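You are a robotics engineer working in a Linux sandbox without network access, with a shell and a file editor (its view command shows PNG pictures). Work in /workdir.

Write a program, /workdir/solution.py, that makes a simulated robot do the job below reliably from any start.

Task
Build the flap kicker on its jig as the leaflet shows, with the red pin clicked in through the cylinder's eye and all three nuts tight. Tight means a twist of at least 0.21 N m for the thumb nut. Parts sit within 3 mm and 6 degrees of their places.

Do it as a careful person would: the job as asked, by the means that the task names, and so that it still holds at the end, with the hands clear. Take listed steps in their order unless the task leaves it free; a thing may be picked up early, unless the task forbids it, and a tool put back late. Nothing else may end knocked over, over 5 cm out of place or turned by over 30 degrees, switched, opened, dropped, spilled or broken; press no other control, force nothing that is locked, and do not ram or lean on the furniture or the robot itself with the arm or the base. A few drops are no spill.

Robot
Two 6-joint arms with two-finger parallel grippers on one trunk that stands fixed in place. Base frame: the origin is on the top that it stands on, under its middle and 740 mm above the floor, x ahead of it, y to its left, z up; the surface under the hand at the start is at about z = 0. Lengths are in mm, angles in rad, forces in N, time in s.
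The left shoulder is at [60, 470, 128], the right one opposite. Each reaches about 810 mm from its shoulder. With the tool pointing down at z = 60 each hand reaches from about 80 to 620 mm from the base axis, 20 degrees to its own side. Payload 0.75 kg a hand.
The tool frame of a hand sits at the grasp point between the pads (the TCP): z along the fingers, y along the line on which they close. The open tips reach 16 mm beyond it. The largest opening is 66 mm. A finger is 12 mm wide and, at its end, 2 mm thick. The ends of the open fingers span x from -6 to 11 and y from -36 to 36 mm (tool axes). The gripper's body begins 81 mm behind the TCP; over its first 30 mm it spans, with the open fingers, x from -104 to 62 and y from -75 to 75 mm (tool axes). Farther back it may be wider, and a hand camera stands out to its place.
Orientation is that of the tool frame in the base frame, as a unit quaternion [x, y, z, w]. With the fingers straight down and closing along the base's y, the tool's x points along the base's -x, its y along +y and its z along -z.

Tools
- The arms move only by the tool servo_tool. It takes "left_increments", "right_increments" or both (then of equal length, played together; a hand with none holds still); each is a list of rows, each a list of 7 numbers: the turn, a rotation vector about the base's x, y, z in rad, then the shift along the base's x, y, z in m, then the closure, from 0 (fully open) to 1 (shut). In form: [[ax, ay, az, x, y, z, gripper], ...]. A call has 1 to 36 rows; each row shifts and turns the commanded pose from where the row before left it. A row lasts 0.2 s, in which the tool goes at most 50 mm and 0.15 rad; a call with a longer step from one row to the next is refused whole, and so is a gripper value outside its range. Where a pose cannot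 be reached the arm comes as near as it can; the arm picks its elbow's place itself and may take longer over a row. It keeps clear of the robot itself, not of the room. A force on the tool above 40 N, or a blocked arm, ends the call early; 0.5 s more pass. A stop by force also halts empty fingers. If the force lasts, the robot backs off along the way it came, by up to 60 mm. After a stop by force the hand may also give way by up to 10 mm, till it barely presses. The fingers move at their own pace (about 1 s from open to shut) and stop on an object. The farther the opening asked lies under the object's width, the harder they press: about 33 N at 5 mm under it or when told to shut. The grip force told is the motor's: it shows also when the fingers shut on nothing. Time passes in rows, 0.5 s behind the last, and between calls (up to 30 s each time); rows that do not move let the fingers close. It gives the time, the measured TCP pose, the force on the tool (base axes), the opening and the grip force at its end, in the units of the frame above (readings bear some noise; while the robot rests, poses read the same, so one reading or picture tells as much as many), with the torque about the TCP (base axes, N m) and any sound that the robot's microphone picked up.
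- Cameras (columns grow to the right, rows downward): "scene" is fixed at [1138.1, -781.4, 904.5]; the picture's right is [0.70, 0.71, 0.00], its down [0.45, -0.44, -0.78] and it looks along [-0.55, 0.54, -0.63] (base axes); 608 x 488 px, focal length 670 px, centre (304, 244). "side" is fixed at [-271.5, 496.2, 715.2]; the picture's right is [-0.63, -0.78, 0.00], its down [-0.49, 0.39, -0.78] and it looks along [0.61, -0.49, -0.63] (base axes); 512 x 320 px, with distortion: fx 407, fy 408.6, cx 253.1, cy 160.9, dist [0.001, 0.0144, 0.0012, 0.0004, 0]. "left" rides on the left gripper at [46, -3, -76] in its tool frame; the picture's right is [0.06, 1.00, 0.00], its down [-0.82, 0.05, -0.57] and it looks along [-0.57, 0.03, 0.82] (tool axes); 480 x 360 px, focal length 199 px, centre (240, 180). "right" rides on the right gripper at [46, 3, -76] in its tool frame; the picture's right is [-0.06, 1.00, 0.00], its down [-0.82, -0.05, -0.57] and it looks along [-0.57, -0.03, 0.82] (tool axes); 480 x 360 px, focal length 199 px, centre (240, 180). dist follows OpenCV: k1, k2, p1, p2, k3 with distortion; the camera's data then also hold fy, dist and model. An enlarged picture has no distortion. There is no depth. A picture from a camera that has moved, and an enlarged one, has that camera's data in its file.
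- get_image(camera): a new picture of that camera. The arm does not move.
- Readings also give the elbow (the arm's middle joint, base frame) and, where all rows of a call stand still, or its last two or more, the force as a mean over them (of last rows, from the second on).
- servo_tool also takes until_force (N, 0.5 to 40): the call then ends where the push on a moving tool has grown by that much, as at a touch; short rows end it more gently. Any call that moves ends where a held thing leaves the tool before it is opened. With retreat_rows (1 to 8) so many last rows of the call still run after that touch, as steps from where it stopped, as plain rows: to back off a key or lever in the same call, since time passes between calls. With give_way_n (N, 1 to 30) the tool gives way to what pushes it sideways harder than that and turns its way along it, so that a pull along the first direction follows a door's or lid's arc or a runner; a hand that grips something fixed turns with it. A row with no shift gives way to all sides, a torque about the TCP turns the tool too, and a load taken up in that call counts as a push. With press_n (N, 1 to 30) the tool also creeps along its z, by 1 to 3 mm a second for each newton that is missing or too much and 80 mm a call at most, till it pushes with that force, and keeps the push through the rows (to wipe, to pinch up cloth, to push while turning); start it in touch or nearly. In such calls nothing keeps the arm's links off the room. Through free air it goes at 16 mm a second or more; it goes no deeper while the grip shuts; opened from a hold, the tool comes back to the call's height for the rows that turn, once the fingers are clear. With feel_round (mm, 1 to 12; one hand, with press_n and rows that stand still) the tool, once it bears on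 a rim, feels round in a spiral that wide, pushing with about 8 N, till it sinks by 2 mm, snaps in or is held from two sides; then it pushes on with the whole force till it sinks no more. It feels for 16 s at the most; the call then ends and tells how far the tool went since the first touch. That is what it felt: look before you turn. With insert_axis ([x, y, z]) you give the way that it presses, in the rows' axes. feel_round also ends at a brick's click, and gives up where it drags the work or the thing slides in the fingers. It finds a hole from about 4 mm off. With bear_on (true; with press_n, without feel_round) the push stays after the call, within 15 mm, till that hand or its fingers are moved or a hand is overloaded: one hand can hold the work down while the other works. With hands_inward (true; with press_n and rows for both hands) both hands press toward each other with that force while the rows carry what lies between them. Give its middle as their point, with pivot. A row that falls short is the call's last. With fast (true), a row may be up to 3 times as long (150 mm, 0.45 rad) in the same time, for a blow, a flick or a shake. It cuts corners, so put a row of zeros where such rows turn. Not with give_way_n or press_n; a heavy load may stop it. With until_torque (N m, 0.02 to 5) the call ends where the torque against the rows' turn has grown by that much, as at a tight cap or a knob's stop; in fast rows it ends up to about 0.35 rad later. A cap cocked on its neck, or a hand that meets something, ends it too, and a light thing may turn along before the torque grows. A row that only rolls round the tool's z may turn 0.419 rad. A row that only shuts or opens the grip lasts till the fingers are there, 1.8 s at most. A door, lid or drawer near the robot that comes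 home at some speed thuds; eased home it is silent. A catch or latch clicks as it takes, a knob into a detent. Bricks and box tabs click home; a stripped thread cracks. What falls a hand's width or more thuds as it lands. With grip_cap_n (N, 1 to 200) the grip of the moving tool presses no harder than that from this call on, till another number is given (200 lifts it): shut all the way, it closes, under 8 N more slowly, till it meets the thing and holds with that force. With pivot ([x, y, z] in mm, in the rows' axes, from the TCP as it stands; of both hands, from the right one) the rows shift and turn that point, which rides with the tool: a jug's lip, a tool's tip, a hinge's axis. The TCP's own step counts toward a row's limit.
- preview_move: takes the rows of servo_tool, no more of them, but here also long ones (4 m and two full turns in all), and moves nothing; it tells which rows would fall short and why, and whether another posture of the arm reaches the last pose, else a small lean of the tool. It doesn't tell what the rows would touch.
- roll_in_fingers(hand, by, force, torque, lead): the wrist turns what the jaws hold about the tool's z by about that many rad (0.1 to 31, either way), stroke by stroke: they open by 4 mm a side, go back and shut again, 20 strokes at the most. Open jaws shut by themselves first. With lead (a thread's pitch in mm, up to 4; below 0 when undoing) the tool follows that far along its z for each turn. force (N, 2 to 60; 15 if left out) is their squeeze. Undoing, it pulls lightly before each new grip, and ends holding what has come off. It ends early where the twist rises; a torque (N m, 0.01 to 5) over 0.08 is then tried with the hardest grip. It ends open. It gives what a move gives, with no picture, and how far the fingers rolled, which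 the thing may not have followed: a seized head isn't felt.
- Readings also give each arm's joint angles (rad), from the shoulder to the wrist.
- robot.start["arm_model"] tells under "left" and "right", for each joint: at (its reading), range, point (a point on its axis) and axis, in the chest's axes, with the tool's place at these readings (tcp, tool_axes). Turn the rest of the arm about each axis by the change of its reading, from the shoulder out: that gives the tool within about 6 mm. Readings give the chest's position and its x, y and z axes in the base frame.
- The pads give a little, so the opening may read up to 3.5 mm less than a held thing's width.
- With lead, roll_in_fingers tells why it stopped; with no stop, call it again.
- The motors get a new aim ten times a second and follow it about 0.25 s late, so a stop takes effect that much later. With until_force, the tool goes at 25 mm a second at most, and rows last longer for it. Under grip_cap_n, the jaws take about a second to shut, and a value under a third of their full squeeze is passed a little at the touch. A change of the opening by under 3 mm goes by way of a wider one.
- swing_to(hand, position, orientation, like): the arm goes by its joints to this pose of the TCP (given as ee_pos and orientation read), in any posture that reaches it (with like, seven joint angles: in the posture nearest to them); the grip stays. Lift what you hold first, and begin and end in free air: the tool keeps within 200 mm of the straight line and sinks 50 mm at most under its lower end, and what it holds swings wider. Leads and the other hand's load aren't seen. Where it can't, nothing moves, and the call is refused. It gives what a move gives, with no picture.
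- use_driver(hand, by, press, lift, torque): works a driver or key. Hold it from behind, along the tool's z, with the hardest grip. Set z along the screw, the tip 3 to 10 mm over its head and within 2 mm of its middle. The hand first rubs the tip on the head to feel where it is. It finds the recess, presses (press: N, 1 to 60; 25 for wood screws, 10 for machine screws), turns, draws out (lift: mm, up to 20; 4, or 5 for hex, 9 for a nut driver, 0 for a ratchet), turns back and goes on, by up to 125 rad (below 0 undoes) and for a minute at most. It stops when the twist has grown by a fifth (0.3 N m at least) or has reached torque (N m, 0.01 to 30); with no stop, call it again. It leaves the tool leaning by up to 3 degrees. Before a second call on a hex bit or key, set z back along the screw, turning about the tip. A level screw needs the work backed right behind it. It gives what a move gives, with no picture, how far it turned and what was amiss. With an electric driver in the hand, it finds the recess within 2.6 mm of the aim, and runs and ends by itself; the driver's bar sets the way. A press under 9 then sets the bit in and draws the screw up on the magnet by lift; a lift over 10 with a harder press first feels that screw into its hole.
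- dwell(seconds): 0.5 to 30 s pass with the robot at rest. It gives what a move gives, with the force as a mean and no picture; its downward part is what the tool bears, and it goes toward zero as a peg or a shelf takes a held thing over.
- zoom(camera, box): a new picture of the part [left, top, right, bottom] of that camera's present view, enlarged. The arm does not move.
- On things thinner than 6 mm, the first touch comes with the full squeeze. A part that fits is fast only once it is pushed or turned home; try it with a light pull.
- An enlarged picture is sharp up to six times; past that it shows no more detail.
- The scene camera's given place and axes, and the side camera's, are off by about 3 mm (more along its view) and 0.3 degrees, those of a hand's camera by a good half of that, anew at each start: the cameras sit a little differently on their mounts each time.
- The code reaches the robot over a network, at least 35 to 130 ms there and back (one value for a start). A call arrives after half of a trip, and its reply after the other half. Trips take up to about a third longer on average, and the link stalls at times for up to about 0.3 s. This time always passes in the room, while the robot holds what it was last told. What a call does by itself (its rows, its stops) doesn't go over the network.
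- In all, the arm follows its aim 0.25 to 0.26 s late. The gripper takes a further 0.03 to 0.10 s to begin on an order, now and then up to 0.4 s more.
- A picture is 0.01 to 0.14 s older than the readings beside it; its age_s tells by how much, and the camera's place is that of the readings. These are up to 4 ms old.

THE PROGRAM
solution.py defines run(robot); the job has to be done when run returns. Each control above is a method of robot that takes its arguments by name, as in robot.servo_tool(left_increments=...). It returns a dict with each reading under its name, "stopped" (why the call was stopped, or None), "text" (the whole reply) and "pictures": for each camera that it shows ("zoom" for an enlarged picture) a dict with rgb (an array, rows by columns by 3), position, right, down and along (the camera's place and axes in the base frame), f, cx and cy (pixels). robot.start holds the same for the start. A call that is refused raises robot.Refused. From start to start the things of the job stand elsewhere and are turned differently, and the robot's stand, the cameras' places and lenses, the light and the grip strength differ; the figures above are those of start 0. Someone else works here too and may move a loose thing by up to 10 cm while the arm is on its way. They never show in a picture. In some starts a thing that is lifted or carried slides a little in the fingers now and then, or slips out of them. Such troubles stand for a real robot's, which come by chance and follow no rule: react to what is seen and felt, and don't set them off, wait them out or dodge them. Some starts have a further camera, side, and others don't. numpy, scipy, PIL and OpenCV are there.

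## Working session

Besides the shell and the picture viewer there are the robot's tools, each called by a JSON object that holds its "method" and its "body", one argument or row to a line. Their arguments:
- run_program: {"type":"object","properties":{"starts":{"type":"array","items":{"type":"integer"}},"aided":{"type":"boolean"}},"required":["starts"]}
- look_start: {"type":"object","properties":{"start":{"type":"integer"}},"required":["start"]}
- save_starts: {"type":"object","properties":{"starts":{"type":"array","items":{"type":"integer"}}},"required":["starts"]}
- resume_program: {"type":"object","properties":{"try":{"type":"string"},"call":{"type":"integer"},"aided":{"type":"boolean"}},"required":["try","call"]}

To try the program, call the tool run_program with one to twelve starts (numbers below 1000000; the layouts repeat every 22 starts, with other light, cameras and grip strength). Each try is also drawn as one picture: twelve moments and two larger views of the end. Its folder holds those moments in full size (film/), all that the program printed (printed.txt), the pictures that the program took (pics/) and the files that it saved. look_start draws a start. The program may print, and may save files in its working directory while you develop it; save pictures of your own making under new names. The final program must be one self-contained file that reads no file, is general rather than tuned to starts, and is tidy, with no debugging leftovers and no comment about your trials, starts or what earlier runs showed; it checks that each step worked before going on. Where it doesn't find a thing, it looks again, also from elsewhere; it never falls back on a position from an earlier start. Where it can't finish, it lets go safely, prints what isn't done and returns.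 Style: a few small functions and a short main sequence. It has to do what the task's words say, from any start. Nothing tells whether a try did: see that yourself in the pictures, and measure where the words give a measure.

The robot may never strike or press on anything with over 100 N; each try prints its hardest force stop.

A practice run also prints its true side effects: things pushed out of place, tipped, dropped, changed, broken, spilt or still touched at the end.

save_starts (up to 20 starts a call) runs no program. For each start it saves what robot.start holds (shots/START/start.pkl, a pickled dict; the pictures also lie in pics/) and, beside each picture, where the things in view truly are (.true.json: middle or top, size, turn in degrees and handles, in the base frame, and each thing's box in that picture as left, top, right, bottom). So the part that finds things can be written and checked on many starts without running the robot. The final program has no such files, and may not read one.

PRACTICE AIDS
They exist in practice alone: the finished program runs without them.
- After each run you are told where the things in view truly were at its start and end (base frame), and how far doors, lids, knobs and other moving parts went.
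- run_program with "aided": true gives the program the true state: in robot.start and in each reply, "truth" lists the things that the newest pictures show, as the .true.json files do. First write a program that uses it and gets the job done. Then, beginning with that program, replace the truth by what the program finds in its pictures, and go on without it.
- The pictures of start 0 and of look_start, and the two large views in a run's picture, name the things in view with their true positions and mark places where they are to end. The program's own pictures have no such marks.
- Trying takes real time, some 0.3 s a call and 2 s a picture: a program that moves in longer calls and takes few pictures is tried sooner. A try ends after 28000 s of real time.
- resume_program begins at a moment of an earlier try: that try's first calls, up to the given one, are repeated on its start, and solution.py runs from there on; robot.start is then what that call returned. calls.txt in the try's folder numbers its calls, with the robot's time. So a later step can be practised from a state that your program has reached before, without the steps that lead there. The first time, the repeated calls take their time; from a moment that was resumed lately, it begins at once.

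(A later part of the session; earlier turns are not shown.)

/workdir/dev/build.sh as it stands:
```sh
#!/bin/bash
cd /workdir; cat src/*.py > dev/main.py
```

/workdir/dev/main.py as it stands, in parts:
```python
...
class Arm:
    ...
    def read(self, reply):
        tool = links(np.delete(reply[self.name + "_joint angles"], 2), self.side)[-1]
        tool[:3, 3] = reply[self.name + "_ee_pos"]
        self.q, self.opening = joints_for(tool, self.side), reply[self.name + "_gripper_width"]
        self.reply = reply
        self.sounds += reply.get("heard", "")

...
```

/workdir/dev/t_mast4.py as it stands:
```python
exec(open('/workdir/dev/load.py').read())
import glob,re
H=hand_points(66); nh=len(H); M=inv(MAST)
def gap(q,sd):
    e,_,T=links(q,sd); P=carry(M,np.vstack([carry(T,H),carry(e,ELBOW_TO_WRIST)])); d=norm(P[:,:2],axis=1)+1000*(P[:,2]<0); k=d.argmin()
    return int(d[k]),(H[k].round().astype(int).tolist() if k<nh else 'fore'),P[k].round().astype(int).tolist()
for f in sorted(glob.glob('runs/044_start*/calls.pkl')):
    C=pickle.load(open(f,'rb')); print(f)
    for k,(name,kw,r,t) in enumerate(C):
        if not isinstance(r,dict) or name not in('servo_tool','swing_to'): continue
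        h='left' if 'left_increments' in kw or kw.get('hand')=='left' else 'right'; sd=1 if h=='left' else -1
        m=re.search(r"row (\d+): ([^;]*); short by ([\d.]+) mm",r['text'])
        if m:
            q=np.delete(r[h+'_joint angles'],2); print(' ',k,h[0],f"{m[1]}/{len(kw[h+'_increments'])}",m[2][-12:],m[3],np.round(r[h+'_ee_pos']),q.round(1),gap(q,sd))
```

```bash
cd /workdir; cp dev/v041.py solution.py; python3 dev/t_mast4.py 2>&1 | head -5; sed -i 's/044_start/045_start/' dev/t_mast4.py; python3 dev/t_mast4.py; cat dev/lg.sh; ls runs/045_start87; for s in 87 90 96; do echo == $s; cut -c1-170 runs/045_start$s/log.txt | tail -45; done
```

```text
runs/044_start87/calls.pkl
  68 l 28/36 robot's body 27.0 [ 65. -74. 261.] [ 1.6  0.4  1.  -0.2  1.3 -1.5] (6, [-118, -33, -101], [5, -4, 217])
  298 l 7/36 robot's body 20.0 [-78.  82. 277.] [ 2.1  0.3  1.1 -0.4  1.9 -0.9] (9, [6, 82, -68], [-2, 9, 257])
  300 l 1/5 robot's body 3.0 [-78.  82. 277.] [ 2.1  0.3  1.1 -0.4  1.9 -0.9] (10, [6, 82, -68], [-2, 10, 257])
  301 l 1/20 robot's body 16.0 [-78.  82. 277.] [ 2.1  0.3  1.1 -0.4  1.9 -0.9] (10, [6, 82, -68], [-2, 10, 257])
runs/045_start87/calls.pkl
runs/045_start89/calls.pkl
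runs/045_start90/calls.pkl
  110 l 3/9 robot's body 16.0 [-46.  44. 146.] [ 2.2  0.3  1.7 -0.9  1.4  1.8] (5, [-118, -33, -88], [5, 2, 185])
runs/045_start96/calls.pkl
#!/bin/bash
# lg.sh run from to
awk -v a=$2 -v b=$3 '{n=substr($1,2)+0; if(n>=a&&n<=b)print}' /workdir/runs/$1/log.txt | cut -c1-${4:-150} | sed 's/glide miss//; s/  */ /g; s/\[ /[/g' | grep -v "settle \["
calls.pkl
calls.txt
ck8.pkl
ck9.pkl
film
film.png
log.txt
looks.pkl
pics
printed.txt
solution.py
v0063_see_loose.jpg
v0070_see_held.jpg
v0081_find.jpg
v0082_see_loose.jpg
v0083_see_loose.jpg
v0083_see_loose2.jpg
v0086_find.jpg
v0087_see_loose.jpg
v0088_see_loose.jpg
v0088_see_loose2.jpg
v0090_see_loose.jpg
v0098_see_held.jpg
v0099_see_assembly.jpg
v0108_<genexpr>.jpg
v0108_<genexpr>2.jpg
v0112_see_loose.jpg
v0119_see_held.jpg
v0127_find.jpg
v0128_see_loose.jpg
v0128_see_loose2.jpg
v0129_see_loose.jpg
v0129_see_loose2.jpg
v0130_see_loose.jpg
v0130_see_loose2.jpg
v0131_see_loose.jpg
v0131_see_loose2.jpg
v0132_see_loose.jpg
v0132_see_loose2.jpg
v0133_see_loose.jpg
v0133_see_loose2.jpg
v0134_see_loose.jpg
v0134_see_loose2.jpg
v0135_see_loose.jpg
v0135_see_loose2.jpg
v0136_see_loose.jpg
v0136_see_loose2.jpg
v0137_see_loose.jpg
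v0137_see_loose2.jpg
v0138_see_loose.jpg
v0139_see_loose.jpg
v0140_see_loose.jpg
v0140_see_loose2.jpg
v0144_find.jpg
v0145_see_loose.jpg
v0145_see_loose2.jpg
v0146_see_loose.jpg
v0146_see_loose2.jpg
v0147_see_loose.jpg
v0147_see_loose2.jpg
v0148_see_loose.jpg
v0148_see_loose2.jpg
v0149_see_loose.jpg
v0149_see_loose2.jpg
v0150_see_loose.jpg
v0150_see_loose2.jpg
v0151_see_loose.jpg
v0151_see_loose2.jpg
v0152_see_loose.jpg
v0152_see_loose2.jpg
v0153_see_loose.jpg
v0153_see_loose2.jpg
v0154_see_loose.jpg
v0154_see_loose2.jpg
v0155_see_loose.jpg
v0155_see_loose2.jpg
v0159_find.jpg
v0160_see_loose.jpg
v0160_see_loose2.jpg
v0161_see_loose.jpg
v0162_see_loose.jpg
v0162_see_loose2.jpg
v0163_see_loose.jpg
v0163_see_loose2.jpg
v0164_see_loose.jpg
v0164_see_loose2.jpg
v0165_see_loose.jpg
v0165_see_loose2.jpg
v0166_see_loose.jpg
v0166_see_loose2.jpg
v0167_see_loose.jpg
v0167_see_loose2.jpg
v0168_see_loose.jpg
v0168_see_loose2.jpg
v0169_see_loose.jpg
v0169_see_loose2.jpg
v0170_see_loose.jpg
v0170_see_loose2.jpg
v0171_see_loose.jpg
v0171_see_loose2.jpg
v0175_find.jpg
v0176_see_loose.jpg
v0176_see_loose2.jpg
v0177_see_loose.jpg
v0177_see_loose2.jpg
v0178_see_loose.jpg
v0178_see_loose2.jpg
v0179_see_loose.jpg
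v0179_see_loose2.jpg
v0180_see_loose.jpg
v0180_see_loose2.jpg
v0181_see_loose.jpg
v0181_see_loose2.jpg
v0182_see_loose.jpg
v0182_see_loose2.jpg
v0183_see_loose.jpg
v0183_see_loose2.jpg
v0184_see_loose.jpg
v0184_see_loose2.jpg
v0185_see_loose.jpg
v0185_see_loose2.jpg
v0186_see_loose.jpg
v0186_see_loose2.jpg
v0190_find.jpg
v0191_see_loose.jpg
v0191_see_loose2.jpg
v0192_see_loose.jpg
v0192_see_loose2.jpg
v0193_see_loose.jpg
v0193_see_loose2.jpg
v0194_see_loose.jpg
v0194_see_loose2.jpg
v0195_see_loose.jpg
v0195_see_loose2.jpg
v0196_see_loose.jpg
v0196_see_loose2.jpg
v0197_see_loose.jpg
v0197_see_loose2.jpg
v0198_see_loose.jpg
v0198_see_loose2.jpg
v0199_see_loose.jpg
v0199_see_loose2.jpg
v0200_see_loose.jpg
v0200_see_loose2.jpg
v0201_see_loose.jpg
v0201_see_loose2.jpg
v0202_see_loose.jpg
v0202_see_loose2.jpg
v0204_find.jpg
v0205_see_loose.jpg
v0205_see_loose2.jpg
v0206_see_loose.jpg
v0206_see_loose2.jpg
v0207_see_loose.jpg
v0208_see_loose.jpg
v0208_see_loose2.jpg
v0209_see_loose.jpg
v0209_see_loose2.jpg
v0210_see_loose.jpg
v0210_see_loose2.jpg
v0211_see_loose.jpg
v0211_see_loose2.jpg
v0212_see_loose.jpg
v0212_see_loose2.jpg
v0213_see_loose.jpg
v0213_see_loose2.jpg
v0214_see_loose.jpg
v0214_see_loose2.jpg
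v0215_see_loose.jpg
v0215_see_loose2.jpg
v0216_see_loose.jpg
v0216_see_loose2.jpg
v0217_see_loose.jpg
v0217_see_loose2.jpg
v0222_find.jpg
v0223_see_loose.jpg
v0223_see_loose2.jpg
v0224_see_loose.jpg
v0224_see_loose2.jpg
v0225_see_loose.jpg
v0225_see_loose2.jpg
v0226_see_loose.jpg
v0226_see_loose2.jpg
v0227_see_loose.jpg
v0227_see_loose2.jpg
v0228_see_loose.jpg
v0228_see_loose2.jpg
v0229_see_loose.jpg
v0229_see_loose2.jpg
v0230_see_loose.jpg
v0230_see_loose2.jpg
v0231_see_loose.jpg
v0231_see_loose2.jpg
v0232_see_loose.jpg
v0232_see_loose2.jpg
v0233_see_loose.jpg
v0233_see_loose2.jpg
v0234_see_loose.jpg
v0234_see_loose2.jpg
v0235_see_loose.jpg
v0235_see_loose2.jpg
v0236_see_loose.jpg
v0236_see_loose2.jpg
v0238_find.jpg
v0239_see_loose.jpg
v0239_see_loose2.jpg
v0240_see_loose.jpg
v0240_see_loose2.jpg
v0241_see_loose.jpg
v0241_see_loose2.jpg
v0242_see_loose.jpg
v0242_see_loose2.jpg
v0243_see_loose.jpg
v0243_see_loose2.jpg
v0244_see_loose.jpg
v0244_see_loose2.jpg
v0245_see_loose.jpg
v0245_see_loose2.jpg
v0246_see_loose.jpg
v0246_see_loose2.jpg
v0247_see_loose.jpg
v0247_see_loose2.jpg
v0248_see_loose.jpg
v0248_see_loose2.jpg
v0249_see_loose.jpg
v0249_see_loose2.jpg
v0251_find.jpg
v0252_see_loose.jpg
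v0252_see_loose2.jpg
v0253_see_loose.jpg
v0253_see_loose2.jpg
v0254_see_loose.jpg
v0254_see_loose2.jpg
v0255_see_loose.jpg
v0255_see_loose2.jpg
v0256_see_loose.jpg
v0256_see_loose2.jpg
v0257_see_loose.jpg
v0257_see_loose2.jpg
v0258_see_loose.jpg
v0258_see_loose2.jpg
v0259_see_loose.jpg
v0259_see_loose2.jpg
v0260_see_loose.jpg
v0260_see_loose2.jpg
v0261_see_loose.jpg
v0261_see_loose2.jpg
v0265_find.jpg
v0266_see_loose.jpg
v0266_see_loose2.jpg
v0267_see_loose.jpg
v0267_see_loose2.jpg
v0268_see_loose.jpg
v0268_see_loose2.jpg
v0269_see_loose.jpg
v0269_see_loose2.jpg
v0270_see_loose.jpg
v0270_see_loose2.jpg
v0271_see_loose.jpg
v0271_see_loose2.jpg
v0272_see_loose.jpg
v0272_see_loose2.jpg
v0273_see_loose.jpg
v0273_see_loose2.jpg
v0274_see_loose.jpg
v0274_see_loose2.jpg
v0275_see_loose.jpg
v0275_see_loose2.jpg
v0277_find.jpg
v0278_see_loose.jpg
v0279_see_loose.jpg
v0279_see_loose2.jpg
v0280_see_loose.jpg
v0280_see_loose2.jpg
v0281_see_loose.jpg
v0281_see_loose2.jpg
v0282_see_loose.jpg
v0282_see_loose2.jpg
v0283_see_loose.jpg
v0283_see_loose2.jpg
v0284_see_loose.jpg
v0284_see_loose2.jpg
v0285_see_loose.jpg
v0285_see_loose2.jpg
v0286_see_loose.jpg
v0287_see_loose.jpg
v0287_see_loose2.jpg
v0291_find.jpg
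v0292_see_loose.jpg
v0292_see_loose2.jpg
v0293_see_loose.jpg
v0293_see_loose2.jpg
v0294_see_loose.jpg
v0294_see_loose2.jpg
v0295_see_loose.jpg
v0295_see_loose2.jpg
v0296_see_loose.jpg
v0296_see_loose2.jpg
v0297_see_loose.jpg
v0297_see_loose2.jpg
v0298_see_loose.jpg
v0298_see_loose2.jpg
v0299_see_loose.jpg
v0299_see_loose2.jpg
v0300_see_loose.jpg
v0300_see_loose2.jpg
v0301_see_loose.jpg
v0301_see_loose2.jpg
v0302_see_loose.jpg
v0302_see_loose2.jpg
v0303_see_loose.jpg
v0303_see_loose2.jpg
v0305_find.jpg
v0306_see_loose.jpg
v0306_see_loose2.jpg
v0307_see_loose.jpg
v0307_see_loose2.jpg
v0308_see_loose.jpg
v0308_see_loose2.jpg
v0309_see_loose.jpg
v0309_see_loose2.jpg
v0310_see_loose.jpg
v0310_see_loose2.jpg
v0311_see_loose.jpg
v0311_see_loose2.jpg
v0312_see_loose.jpg
v0312_see_loose2.jpg
v0313_see_loose.jpg
v0313_see_loose2.jpg
v0314_see_loose.jpg
v0314_see_loose2.jpg
v0315_see_loose.jpg
v0315_see_loose2.jpg
v0316_see_loose.jpg
v0316_see_loose2.jpg
v0317_see_loose.jpg
v0317_see_loose2.jpg
v0319_find.jpg
v0320_see_loose.jpg
v0320_see_loose2.jpg
v0321_see_loose.jpg
v0321_see_loose2.jpg
v0322_see_loose.jpg
v0322_see_loose2.jpg
v0323_see_loose.jpg
v0323_see_loose2.jpg
v0324_see_loose.jpg
v0324_see_loose2.jpg
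v0325_see_loose.jpg
v0325_see_loose2.jpg
v0326_see_loose.jpg
v0326_see_loose2.jpg
v0327_see_loose.jpg
v0327_see_loose2.jpg
v0328_see_loose.jpg
v0328_see_loose2.jpg
v0329_see_loose.jpg
v0329_see_loose2.jpg
v0333_find.jpg
v0334_see_loose.jpg
v0334_see_loose2.jpg
v0335_see_loose.jpg
v0335_see_loose2.jpg
v0336_see_loose.jpg
v0336_see_loose2.jpg
v0337_see_loose.jpg
v0337_see_loose2.jpg
v0338_see_loose.jpg
v0338_see_loose2.jpg
v0339_see_loose.jpg
v0339_see_loose2.jpg
v0340_see_loose.jpg
v0341_see_loose.jpg
v0341_see_loose2.jpg
v0342_see_loose.jpg
v0343_see_loose.jpg
v0344_see_loose.jpg
v0344_see_loose2.jpg
v0345_see_loose.jpg
v0345_see_loose2.jpg
v0347_find.jpg
v0348_see_loose.jpg
v0348_see_loose2.jpg
v0349_see_loose.jpg
v0349_see_loose2.jpg
v0350_see_loose.jpg
v0350_see_loose2.jpg
v0351_see_loose.jpg
v0351_see_loose2.jpg
v0352_see_loose.jpg
v0352_see_loose2.jpg
v0353_see_loose.jpg
v0353_see_loose2.jpg
v0354_see_loose.jpg
v0354_see_loose2.jpg
v0355_see_loose.jpg
v0355_see_loose2.jpg
v0356_see_loose.jpg
v0356_see_loose2.jpg
v0357_see_loose.jpg
v0357_see_loose2.jpg
v0361_find.jpg
v0362_see_loose.jpg
v0362_see_loose2.jpg
v0363_see_loose.jpg
v0363_see_loose2.jpg
v0364_see_loose.jpg
v0364_see_loose2.jpg
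v0365_see_loose.jpg
v0365_see_loose2.jpg
v0366_see_loose.jpg
v0366_see_loose2.jpg
v0367_see_loose.jpg
v0367_see_loose2.jpg
v0368_see_loose.jpg
v0368_see_loose2.jpg
v0369_see_loose.jpg
v0369_see_loose2.jpg
v0370_see_loose.jpg
v0370_see_loose2.jpg
v0371_see_loose.jpg
v0371_see_loose2.jpg
v0372_see_loose.jpg
v0372_see_loose2.jpg
v0373_see_loose.jpg
v0373_see_loose2.jpg
v0374_see_loose.jpg
v0374_see_loose2.jpg
v0375_see_loose.jpg
v0375_see_loose2.jpg
v0377_find.jpg
v0378_see_loose.jpg
v0378_see_loose2.jpg
v0379_see_loose.jpg
v0379_see_loose2.jpg
v0380_see_loose.jpg
v0380_see_loose2.jpg
v0381_see_loose.jpg
v0381_see_loose2.jpg
v0382_see_loose.jpg
v0382_see_loose2.jpg
v0383_see_loose.jpg
v0383_see_loose2.jpg
v0384_see_loose.jpg
v0384_see_loose2.jpg
v0385_see_loose.jpg
v0385_see_loose2.jpg
v0386_see_loose.jpg
v0386_see_loose2.jpg
v0387_see_loose.jpg
v0387_see_loose2.jpg
v0388_see_loose.jpg
v0388_see_loose2.jpg
v0389_see_loose.jpg
v0389_see_loose2.jpg
v0391_find.jpg
v0392_see_loose.jpg
v0392_see_loose2.jpg
v0393_see_loose.jpg
v0393_see_loose2.jpg
v0394_see_loose.jpg
v0395_see_loose.jpg
v0395_see_loose2.jpg
v0396_see_loose.jpg
v0396_see_loose2.jpg
v0397_see_loose.jpg
v0398_see_loose.jpg
v0398_see_loose2.jpg
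v0399_see_loose.jpg
v0399_see_loose2.jpg
v0400_see_loose.jpg
v0400_see_loose2.jpg
v0401_see_loose.jpg
v0401_see_loose2.jpg
v0402_see_loose.jpg
v0402_see_loose2.jpg
v0403_see_loose.jpg
v0403_see_loose2.jpg
v0407_find.jpg
v0408_see_loose.jpg
v0408_see_loose2.jpg
v0409_see_loose.jpg
v0409_see_loose2.jpg
v0410_see_loose.jpg
v0410_see_loose2.jpg
v0411_see_loose.jpg
v0411_see_loose2.jpg
v0412_see_loose.jpg
v0412_see_loose2.jpg
v0413_see_loose.jpg
v0413_see_loose2.jpg
v0414_see_loose.jpg
v0414_see_loose2.jpg
v0415_see_loose.jpg
v0415_see_loose2.jpg
v0416_see_loose.jpg
v0416_see_loose2.jpg
v0417_see_loose.jpg
v0417_see_loose2.jpg
v0419_find.jpg
v0421_find.jpg
v0422_see_loose.jpg
v0422_see_loose2.jpg
v0423_see_loose.jpg
v0423_see_loose2.jpg
v0424_see_loose.jpg
v0424_see_loose2.jpg
v0425_see_loose.jpg
v0425_see_loose2.jpg
v0426_see_loose.jpg
v0426_see_loose2.jpg
v0427_see_loose.jpg
v0427_see_loose2.jpg
v0428_see_loose.jpg
v0428_see_loose2.jpg
v0429_see_loose.jpg
v0429_see_loose2.jpg
v0430_see_loose.jpg
v0430_see_loose2.jpg
v0431_see_loose.jpg
v0431_see_loose2.jpg
v0432_see_loose.jpg
v0432_see_loose2.jpg
v0433_see_loose.jpg
v0433_see_loose2.jpg
v0434_see_loose.jpg
v0434_see_loose2.jpg
v0436_find.jpg
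v0437_see_loose.jpg
v0437_see_loose2.jpg
v0438_see_loose.jpg
v0438_see_loose2.jpg
v0439_see_loose.jpg
v0439_see_loose2.jpg
v0440_see_loose.jpg
v0440_see_loose2.jpg
v0441_see_loose.jpg
v0441_see_loose2.jpg
v0442_see_loose.jpg
v0442_see_loose2.jpg
v0443_see_loose.jpg
v0443_see_loose2.jpg
v0444_see_loose.jpg
v0444_see_loose2.jpg
v0445_see_loose.jpg
v0445_see_loose2.jpg
v0446_see_loose.jpg
v0446_see_loose2.jpg
v0447_see_loose.jpg
v0447_see_loose2.jpg
v0451_find.jpg
v0452_see_loose.jpg
v0452_see_loose2.jpg
v0453_see_loose.jpg
v0453_see_loose2.jpg
v0454_see_loose.jpg
v0454_see_loose2.jpg
v0455_see_loose.jpg
v0455_see_loose2.jpg
v0456_see_loose.jpg
v0456_see_loose2.jpg
v0457_see_loose.jpg
v0457_see_loose2.jpg
v0458_see_loose.jpg
v0458_see_loose2.jpg
v0459_see_loose.jpg
v0459_see_loose2.jpg
v0460_see_loose.jpg
v0460_see_loose2.jpg
v0461_see_loose.jpg
v0461_see_loose2.jpg
v0463_find.jpg
v0464_see_loose.jpg
v0464_see_loose2.jpg
v0465_see_loose.jpg
v0465_see_loose2.jpg
v0466_see_loose.jpg
v0466_see_loose2.jpg
v0467_see_loose.jpg
v0467_see_loose2.jpg
v0468_see_loose.jpg
v0468_see_loose2.jpg
v0469_see_loose.jpg
v0469_see_loose2.jpg
v0470_see_loose.jpg
v0470_see_loose2.jpg
v0471_see_loose.jpg
v0471_see_loose2.jpg
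v0472_see_loose.jpg
v0472_see_loose2.jpg
v0473_see_loose.jpg
v0473_see_loose2.jpg
v0477_find.jpg
v0478_see_loose.jpg
v0478_see_loose2.jpg
v0479_see_loose.jpg
v0479_see_loose2.jpg
v0480_see_loose.jpg
v0480_see_loose2.jpg
v0481_see_loose.jpg
v0481_see_loose2.jpg
v0482_see_loose.jpg
v0482_see_loose2.jpg
v0483_see_loose.jpg
v0483_see_loose2.jpg
v0484_see_loose.jpg
v0484_see_loose2.jpg
v0485_see_loose.jpg
v0485_see_loose2.jpg
v0486_see_loose.jpg
v0486_see_loose2.jpg
v0487_see_loose.jpg
v0487_see_loose2.jpg
v0491_find.jpg
v0492_see_loose.jpg
v0492_see_loose2.jpg
v0493_see_loose.jpg
v0494_see_loose.jpg
v0494_see_loose2.jpg
v0495_see_loose.jpg
v0495_see_loose2.jpg
v0496_see_loose.jpg
v0496_see_loose2.jpg
v0497_see_loose.jpg
v0497_see_loose2.jpg
v0498_see_loose.jpg
v0498_see_loose2.jpg
v0499_see_loose.jpg
v0499_see_loose2.jpg
v0500_see_loose.jpg
v0500_see_loose2.jpg
v0501_see_loose.jpg
v0501_see_loose2.jpg
v0503_find.jpg
v0504_see_loose.jpg
v0504_see_loose2.jpg
v0505_see_loose.jpg
v0505_see_loose2.jpg
v0506_see_loose.jpg
v0506_see_loose2.jpg
v0507_see_loose.jpg
v0507_see_loose2.jpg
v0508_see_loose.jpg
v0508_see_loose2.jpg
v0509_see_loose.jpg
v0509_see_loose2.jpg
v0510_see_loose.jpg
v0510_see_loose2.jpg
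v0511_see_loose.jpg
v0511_see_loose2.jpg
v0512_see_loose.jpg
v0512_see_loose2.jpg
v0513_see_loose.jpg
v0513_see_loose2.jpg
v0514_see_loose.jpg
v0514_see_loose2.jpg
v0516_find.jpg
v0517_see_loose.jpg
v0517_see_loose2.jpg
v0518_see_loose.jpg
v0518_see_loose2.jpg
v0519_see_loose.jpg
v0519_see_loose2.jpg
v0520_see_loose.jpg
v0520_see_loose2.jpg
v0521_see_loose.jpg
v0521_see_loose2.jpg
v0522_see_loose.jpg
v0522_see_loose2.jpg
v0523_see_loose.jpg
v0523_see_loose2.jpg
v0524_see_loose.jpg
v0524_see_loose2.jpg
v0525_see_loose.jpg
v0525_see_loose2.jpg
v0526_see_loose.jpg
v0526_see_loose2.jpg
v0530_find.jpg
v0531_see_loose.jpg
v0531_see_loose2.jpg
v0532_see_loose.jpg
v0532_see_loose2.jpg
v0533_see_loose.jpg
v0533_see_loose2.jpg
v0534_see_loose.jpg
v0534_see_loose2.jpg
v0535_see_loose.jpg
v0535_see_loose2.jpg
v0536_see_loose.jpg
v0536_see_loose2.jpg
v0537_see_loose.jpg
v0537_see_loose2.jpg
v0538_see_loose.jpg
v0538_see_loose2.jpg
v0539_see_loose.jpg
v0539_see_loose2.jpg
v0540_see_loose.jpg
v0540_see_loose2.jpg
v0544_find.jpg
v0545_see_loose.jpg
v0545_see_loose2.jpg
v0546_see_loose.jpg
v0546_see_loose2.jpg
v0547_see_loose.jpg
v0547_see_loose2.jpg
v0548_see_loose.jpg
v0548_see_loose2.jpg
v0549_see_loose.jpg
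v0549_see_loose2.jpg
v0550_see_loose.jpg
v0550_see_loose2.jpg
v0551_see_loose.jpg
v0551_see_loose2.jpg
v0552_see_loose.jpg
v0552_see_loose2.jpg
v0553_see_loose.jpg
v0553_see_loose2.jpg
v0554_see_loose.jpg
v0554_see_loose2.jpg
v0558_see_loose.jpg
v0566_see_held.jpg
v0567_see_assembly.jpg
v0576_<genexpr>.jpg
v0576_<genexpr>2.jpg
== 87
[539 t610] see_loose found 0.15 rot [ 8.22  0.13 15.36] xyz [ 5.09 -0.2  -0.47]
[540 t610] see_loose found 0.09 rot [-0.   -0.    1.86] xyz [-0.46 -0.47 -0.01]
[540 t610] see_loose found 0.09 rot [-0.22  0.07  0.56] xyz [-0.07 -0.09 -0.08]
[540 t610] FIND None
[544 t624]   guesses [0.91, 0.82, 0.82, 0.82, 0.78, 0.78, 0.76, 0.76, 0.75, 0.74]
[545 t624] see_loose found 0.07 rot [ 0.   -0.    0.22] xyz [-1.85 -0.36 -0.07]
[545 t624] see_loose found 0.07 rot [0.01 1.33 0.86] xyz [-0.14 -0.03 -0.19]
[546 t624] see_loose found 0.05 rot [ 0.   -0.   -2.47] xyz [-3.45 -0.11 -0.12]
[546 t624] see_loose found 0.08 rot [-0.03  0.09 15.44] xyz [-0.41  0.25 -0.53]
[547 t624] see_loose found 0.05 rot [ 0.   -0.   -1.23] xyz [-3.76 -0.83 -0.14]
[547 t624] see_loose found 0.06 rot [ 0.28  1.22 -0.13] xyz [-0.18  0.19 -0.16]
[548 t624] see_loose found 0.15 rot [0.   0.   3.88] xyz [0.08 5.41 0.02]
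[548 t624] see_loose found 0.25 rot [9.91 1.28 0.06] xyz [-3.77  0.38  0.28]
[549 t624] see_loose found 0.09 rot [-0.   -0.    0.81] xyz [-0.27  5.56  0.02]
[549 t624] see_loose found 0.13 rot [-1.47 -0.99  2.94] xyz [0.41 4.19 0.07]
[550 t624] see_loose found 0.13 rot [ 0.    0.   18.34] xyz [-0.17  1.52  0.02]
[550 t624] see_loose found 0.28 rot [17.1   0.77  1.95] xyz [-0.04  6.24  2.13]
[551 t624] see_loose found 0.11 rot [-0.   -0.   -2.56] xyz [-0.9   1.35  0.01]
[551 t624] see_loose found 0.13 rot [ 0.4   0.1  -1.98] xyz [-0.43  0.33  0.15]
[552 t624] see_loose found 0.08 rot [ 0.  -0.   0.7] xyz [-4.64 -0.16 -0.02]
[552 t624] see_loose found 0.10 rot [ 0.03 -0.84 -0.38] xyz [ 2.3   0.19 -2.21]
[553 t624] see_loose found 0.16 rot [-0.   -0.    5.93] xyz [-3.55  9.36  0.  ]
[553 t624] see_loose found 0.17 rot [-1.73  4.87  4.55] xyz [0.29 0.76 0.36]
[554 t624] see_loose found 0.12 rot [0.   0.   4.45] xyz [0.2  3.84 0.  ]
[554 t624] see_loose found 0.12 rot [0.31 0.06 0.07] xyz [0.16 0.07 0.06]
[554 t624] FIND None
[554 t624] MOVE nut left w 29.4 tilt 40 50 [-314.  113.   14.] [ 10. -28.  72.] True
[558 t642] see_loose found 0.85 rot [ 0.01  0.02 -0.08] xyz [ 1.48 -1.63  0.67]
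[559 t643]   approach glide miss [-0.6 -0.6 -0.2] z 43.3 F [-2. -0.  2.]
[560 t645]   approach glide miss [-0.1  0.1  0.5] z 32.5 F [-1. -0.  2.]
[561 t646]   approach glide miss [-0.5  0.4 -0.4] z 24.6 F [-1. -0.  3.]
[562 t648]   grip 0 -> 27.6 32.1
[566 t659] see_held found 0.89 rot [0.01 1.35 0.02] xyz [ 0.29 -0.02 -1.57]
[567 t659] see_assembly found 0.98 rot [0.05 0.01 0.09] xyz [-0.14  0.16  0.04]
[568 t660]   approach glide miss [ 2.7  0.7 -0.1] z 107.1 F [ 2. -1.  2.]
[569 t661]   approach glide miss [-0.1  1.3 -1.4] z 100.7 F [-0.  2.  2.]
[570 t662]   approach glide miss [ 0.5  0.  -0.9] z 96.8 F [ 2. -2.  1.]
[571 t664]   lower glide miss [ 0.1 -0.4  1.3] z 90.5 F [ 1. -2.  2.]
[572 t664]   lower glide miss [ 0.2 -0.3  2.6] z 85.7 F [1. 1. 5.]
[573 t666]   grip 42.4 -> 42.4 0.2
[574 t668]   release glide miss [-0.9  0.5 -1.2] z 120.1 F [ 0. -1. -4.]
[575 t669]   grip 66 -> 65.6 0.0
[576 t669] <genexpr> found 0.77 rot [-0.02  0.03 -0.  ] xyz [-0.4  -0.63  6.39]
[576 t669] <genexpr> found 0.77 rot [ 0.02 -0.07 -0.  ] xyz [-0.28 -0.53  0.14]
[576 t669] SEATED True 6.6
== 90
[389 t444] see_loose found 0.24 rot [-1.54 -1.49  3.49] xyz [-4.97 -0.16  0.05]
[390 t444] see_loose found 0.18 rot [ 0.    0.   -3.84] xyz [ 0.56  3.87 -0.  ]
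[390 t444] see_loose found 0.29 rot [ 1.55 10.04 -0.74] xyz [-1.94 -0.6  -1.08]
[391 t444] see_loose found 0.27 rot [-0.    0.   -7.74] xyz [4.29 0.54 0.02]
[391 t444] see_loose found 0.31 rot [  0.33  -2.13 -11.24] xyz [1.12 1.65 6.62]
[392 t444] see_loose found 0.07 rot [-0.    0.   -2.36] xyz [0.23 1.54 0.02]
[392 t444] see_loose found 0.11 rot [ 5.57  0.82 -2.26] xyz [0.77 0.23 0.34]
[393 t444] see_loose found 0.39 rot [  0.    -0.   -22.42] xyz [7.37 2.4  0.04]
[393 t444] see_loose found 0.65 rot [  0.95 -13.79 -10.92] xyz [ 3.54 -1.7   0.85]
[394 t444] see_loose found 0.47 rot [ 0.   -0.03  0.14] xyz [ 0.43 -3.9   0.04]
[394 t444] see_loose found 0.53 rot [ 0.39 -0.3   0.09] xyz [ 0.1  -0.79 -0.28]
[395 t444] see_loose found 0.17 rot [-0.   -0.    3.72] xyz [-0.01  4.6   0.01]
[395 t444] see_loose found 0.26 rot [0.09 7.02 3.51] xyz [0.58 0.82 1.1 ]
[396 t444] see_loose found 0.11 rot [-0.    0.    0.48] xyz [-0.16  1.18 -0.  ]
[396 t444] see_loose found 0.15 rot [-8.29  3.98 -4.54] xyz [-0.79  0.29  0.11]
[396 t444] FIND None
[400 t458]   guesses [1.43, 1.27, 1.26, 1.22, 1.21, 1.13, 1.05, 1.05, 1.02, 1.02]
[401 t458] see_loose found 0.82 rot [0.   0.01 0.  ] xyz [-0.06 -0.71 -0.16]
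[402 t458] see_loose found 0.49 rot [-0.01 -0.01 -0.  ] xyz [ 1.64 -1.36  0.34]
[402 t458] see_loose found 0.49 rot [-0.18 -0.74 -0.  ] xyz [-0.59  0.52  1.85]
[402 t458] FIND (1.39, array([270., 344.,  -0.]), array([-0.,  0.,  1.]))
[404 t462]   guesses [1.38, 1.21, 1.21, 1.12, 1.12, 1.1, 1.08, 1.05, 1.05, 1.04]
[405 t462] see_loose found 0.88 rot [0. 0. 0.] xyz [ 0.6  -0.11 -0.15]
[406 t462] see_loose found 0.31 rot [-0. -0. -0.] xyz [ 0.66 -0.09  0.1 ]
[406 t462] see_loose found 0.60 rot [-3.12 -3.28 -0.  ] xyz [-0.06 -0.3   3.38]
[406 t462] FIND (1.43, array([270., 344.,  -0.]), array([-0.,  0.,  1.]))
[406 t462] MOVE nut left w 29.4 tilt 10 10 [270. 344.  -0.] [ 10. -28.  72.] True
[408 t465] see_loose found 0.89 rot [-0.   -0.01  0.  ] xyz [0.77 0.43 0.23]
[409 t467]   approach glide miss [-0.5 -1.2  0.3] z 45.9 F [ 1. -0.  3.]
[410 t468]   approach glide miss [ 0.3 -0.8 -0.4] z 30.4 F [ 1. -0.  3.]
[411 t470]   approach glide miss [-0.4  0.  -0.1] z 21.8 F [-0. -0.  3.]
[412 t471]   grip 0 -> 27.4 33.3
[415 t479] see_held found 0.80 rot [ 0.14 -1.11 -0.04] xyz [-0.49  0.32 -0.41]
[416 t479] see_assembly found 0.89 rot [-0.01 -0.04  0.03] xyz [-0.21  0.47 -0.3 ]
[417 t480]   approach glide miss [ 0.5  0.8 -0.1] z 113.0 F [-4. 11. -2.]
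[418 t481]   approach glide miss [ 1.5 -0.4 -0.4] z 107.7 F [ 1. -4.  1.]
[419 t482]   approach glide miss [-0.4  0.7 -2. ] z 101.6 F [-0.  0.  1.]
[420 t483]   lower glide miss [ 0.3 -1.2  0.8] z 96.0 F [  5. -12.   0.]
[421 t484]   lower glide miss [ 0.4 -1.6  2.6] z 91.8 F [  5. -11.  -1.]
[422 t486]   grip 42.4 -> 42.5 0.1
[423 t487]   release glide miss [-1.5 -0.1 -2.1] z 144.0 F [ 0. -1. -4.]
[424 t489]   grip 66 -> 65.4 0.1
[425 t489] <genexpr> found 0.78 rot [-0.02 -0.29  0.  ] xyz [ 0.51 -0.05  8.85]
[425 t489] <genexpr> found 0.78 rot [-0.   -0.29  0.  ] xyz [0.3  0.54 3.41]
[425 t489] SEATED True 7.5
== 96
[559 t572] see_loose found 0.62 rot [ 0.01 -0.02 -5.28] xyz [-1.28  2.72  0.03]
[559 t572] see_loose found 0.76 rot [ 4.69  4.   -0.51] xyz [-1.23  0.17 -4.48]
[560 t572] see_loose found 0.64 rot [-0.    0.01 -0.58] xyz [ 3.99  3.16 -0.03]
[560 t572] see_loose found 0.65 rot [-5.62 -2.28 -0.12] xyz [-0.52 -0.01 -1.64]
[561 t572] see_loose found 0.40 rot [ 0.    0.   17.26] xyz [0.1  1.1  0.01]
[561 t572] see_loose found 0.47 rot [-4.98  8.34 -7.85] xyz [0.52 0.32 2.86]
[562 t572] see_loose found 0.47 rot [-0.  0. -0.] xyz [0.24 5.11 0.03]
[562 t572] see_loose found 0.49 rot [ 0.3  -5.62 -0.02] xyz [ 0.45 -0.02  0.64]
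[563 t572] see_loose found 0.47 rot [ 0. -0. -0.] xyz [0.64 4.89 0.02]
[563 t572] see_loose found 0.51 rot [ 0.98 -0.69 -0.  ] xyz [0.25 0.28 0.84]
[564 t572] see_loose found 0.52 rot [  0.01  -0.01 -50.06] xyz [-0.19  1.21 -0.03]
[564 t572] see_loose found 0.51 rot [ 0.14 -0.27  0.06] xyz [0.05 0.07 0.29]
[565 t572] see_loose found 0.16 rot [-0.    0.   -3.59] xyz [ 2.19 -0.11  0.04]
[565 t572] see_loose found 0.37 rot [  0.61 -18.62   0.55] xyz [2.35 1.7  2.34]
[566 t572] see_loose found 0.43 rot [-0.   -0.01  1.2 ] xyz [ 3.2  -0.36 -0.04]
[566 t572] see_loose found 0.44 rot [-0.58 -0.33 -1.39] xyz [-0.23 -0.01 -1.34]
[567 t572] see_loose found 0.41 rot [-0.   -0.   -3.79] xyz [-0.53  0.36 -0.01]
[567 t572] see_loose found 0.43 rot [-6.93 -2.14  5.94] xyz [-0.05  0.07  0.31]
[568 t572] see_loose found 0.37 rot [-0.   -0.    1.55] xyz [4.62 0.45 0.01]
[568 t572] see_loose found 0.44 rot [3.5  4.75 5.62] xyz [-1.06 -0.28 -1.76]
[568 t572] FIND (1.05, array([-336.,  -85.,   14.]), array([-1.,  0., -0.]))
[570 t581]   guesses [0.89, 0.87, 0.86, 0.86, 0.85, 0.85, 0.85, 0.84, 0.84, 0.84]
[571 t581] see_loose found 0.70 rot [-0.    0.01  6.34] xyz [-1.58  1.23  0.03]
[571 t581] see_loose found 0.68 rot [-0.41  0.74  0.06] xyz [-0.06 -0.18  0.5 ]
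[572 t581] see_loose found 0.85 rot [ 0.   -0.   -0.08] xyz [-4.27 -2.5   0.11]
[572 t581] FIND (1.21, array([-355.,  -98.,   14.]), array([-1., -0., -0.]))
[572 t581] MOVE nut right w 29.4 tilt 33 60 [-355.  -98.   14.] [ 10. -28.  72.] True
[574 t591] see_loose found 0.81 rot [ 0.01 -0.01 -2.55] xyz [-1.24  1.11  0.17]
[575 t592]   approach glide miss [ 1.5  0.7 -0.7] z 44.5 F [1. 1. 2.]
[576 t594]   approach glide miss [ 0.1 -0.3 -0. ] z 32.6 F [2. 1. 3.]
[577 t596]   approach glide miss [ 0.4  0.7 -0.3] z 24.8 F [1. 1. 3.]
[578 t597]   grip 0 -> 27.4 30.6
[582 t609] see_held found 0.88 rot [-0.07  0.68 -0.15] xyz [ 0.47 -0.54  0.65]
[583 t609] see_assembly found 0.92 rot [ 0.04  0.01 -0.02] xyz [ 0.1  -0.22  0.76]
[584 t610]   approach glide miss [-0.4  0.3  1.8] z 108.9 F [1. 2. 2.]
[585 t611]   approach glide miss [ 0.2  0.5 -0.5] z 101.6 F [1. 2. 2.]
[586 t612]   approach glide miss [-1.5 -0.2 -1.4] z 96.2 F [1. 1. 2.]
[587 t613]   lower glide miss [-0.8 -0.   0.8] z 89.9 F [1. 1. 2.]
[588 t614]   lower glide miss [-0.5  0.2  2.2] z 85.2 F [-1.  0.  6.]
[589 t616]   grip 42.4 -> 42.6 0.0
[590 t618]   release glide miss [-1.7  0.4 -1.3] z 109.7 F [-7. -4.  1.]
[591 t620]   grip 66 -> 65.6 0.1
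[592 t620] <genexpr> found 0.70 rot [-0.04 -0.22  0.  ] xyz [-0.75  0.4   7.15]
[592 t620] <genexpr> found 0.78 rot [-0.4   0.12 -0.  ] xyz [ 0.92 -0.19  2.29]
[592 t620] SEATED True 7.5
```

```bash
cd /workdir; dev/build.sh; cp dev/main.py solution.py; cp solution.py dev/v046.py; cp -r src dev/old/src_046; python3 -m pyflakes solution.py 2>&1 | head; python3 -c "import ast;ast.parse(open('solution.py').read())"; grep -n "open(\|pickle\|truth\|/workdir" solution.py; head -30 solution.py
```

```text
python3.13: No module named pyflakes
"""Builds the flap kicker on its jig with two arms and their hand cameras.

Each arm first calibrates itself on the jig and surveys its half of the table. The parts are then
fitted in the leaflet's order; each is located by laying its known edges on the camera's picture,
before it is gripped, while it is held, and once it is in place.

Lengths are in mm, angles in rad. Poses are 4 x 4 matrices in the jig's frame: its origin lies on
the table under the knee of the lower plate, x points away from the robot and z up.
"""
import functools
import itertools
from collections import namedtuple
from contextlib import suppress

import cv2
import numpy as np
from numpy.linalg import inv, norm
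from scipy.optimize import least_squares
from scipy.spatial import ConvexHull
from scipy.spatial.distance import cdist
from scipy.spatial.transform import Rotation

X, Y, Z = range(3)
DEGREE = np.pi / 180


class Trouble(Exception):
    """A step has not worked."""
```

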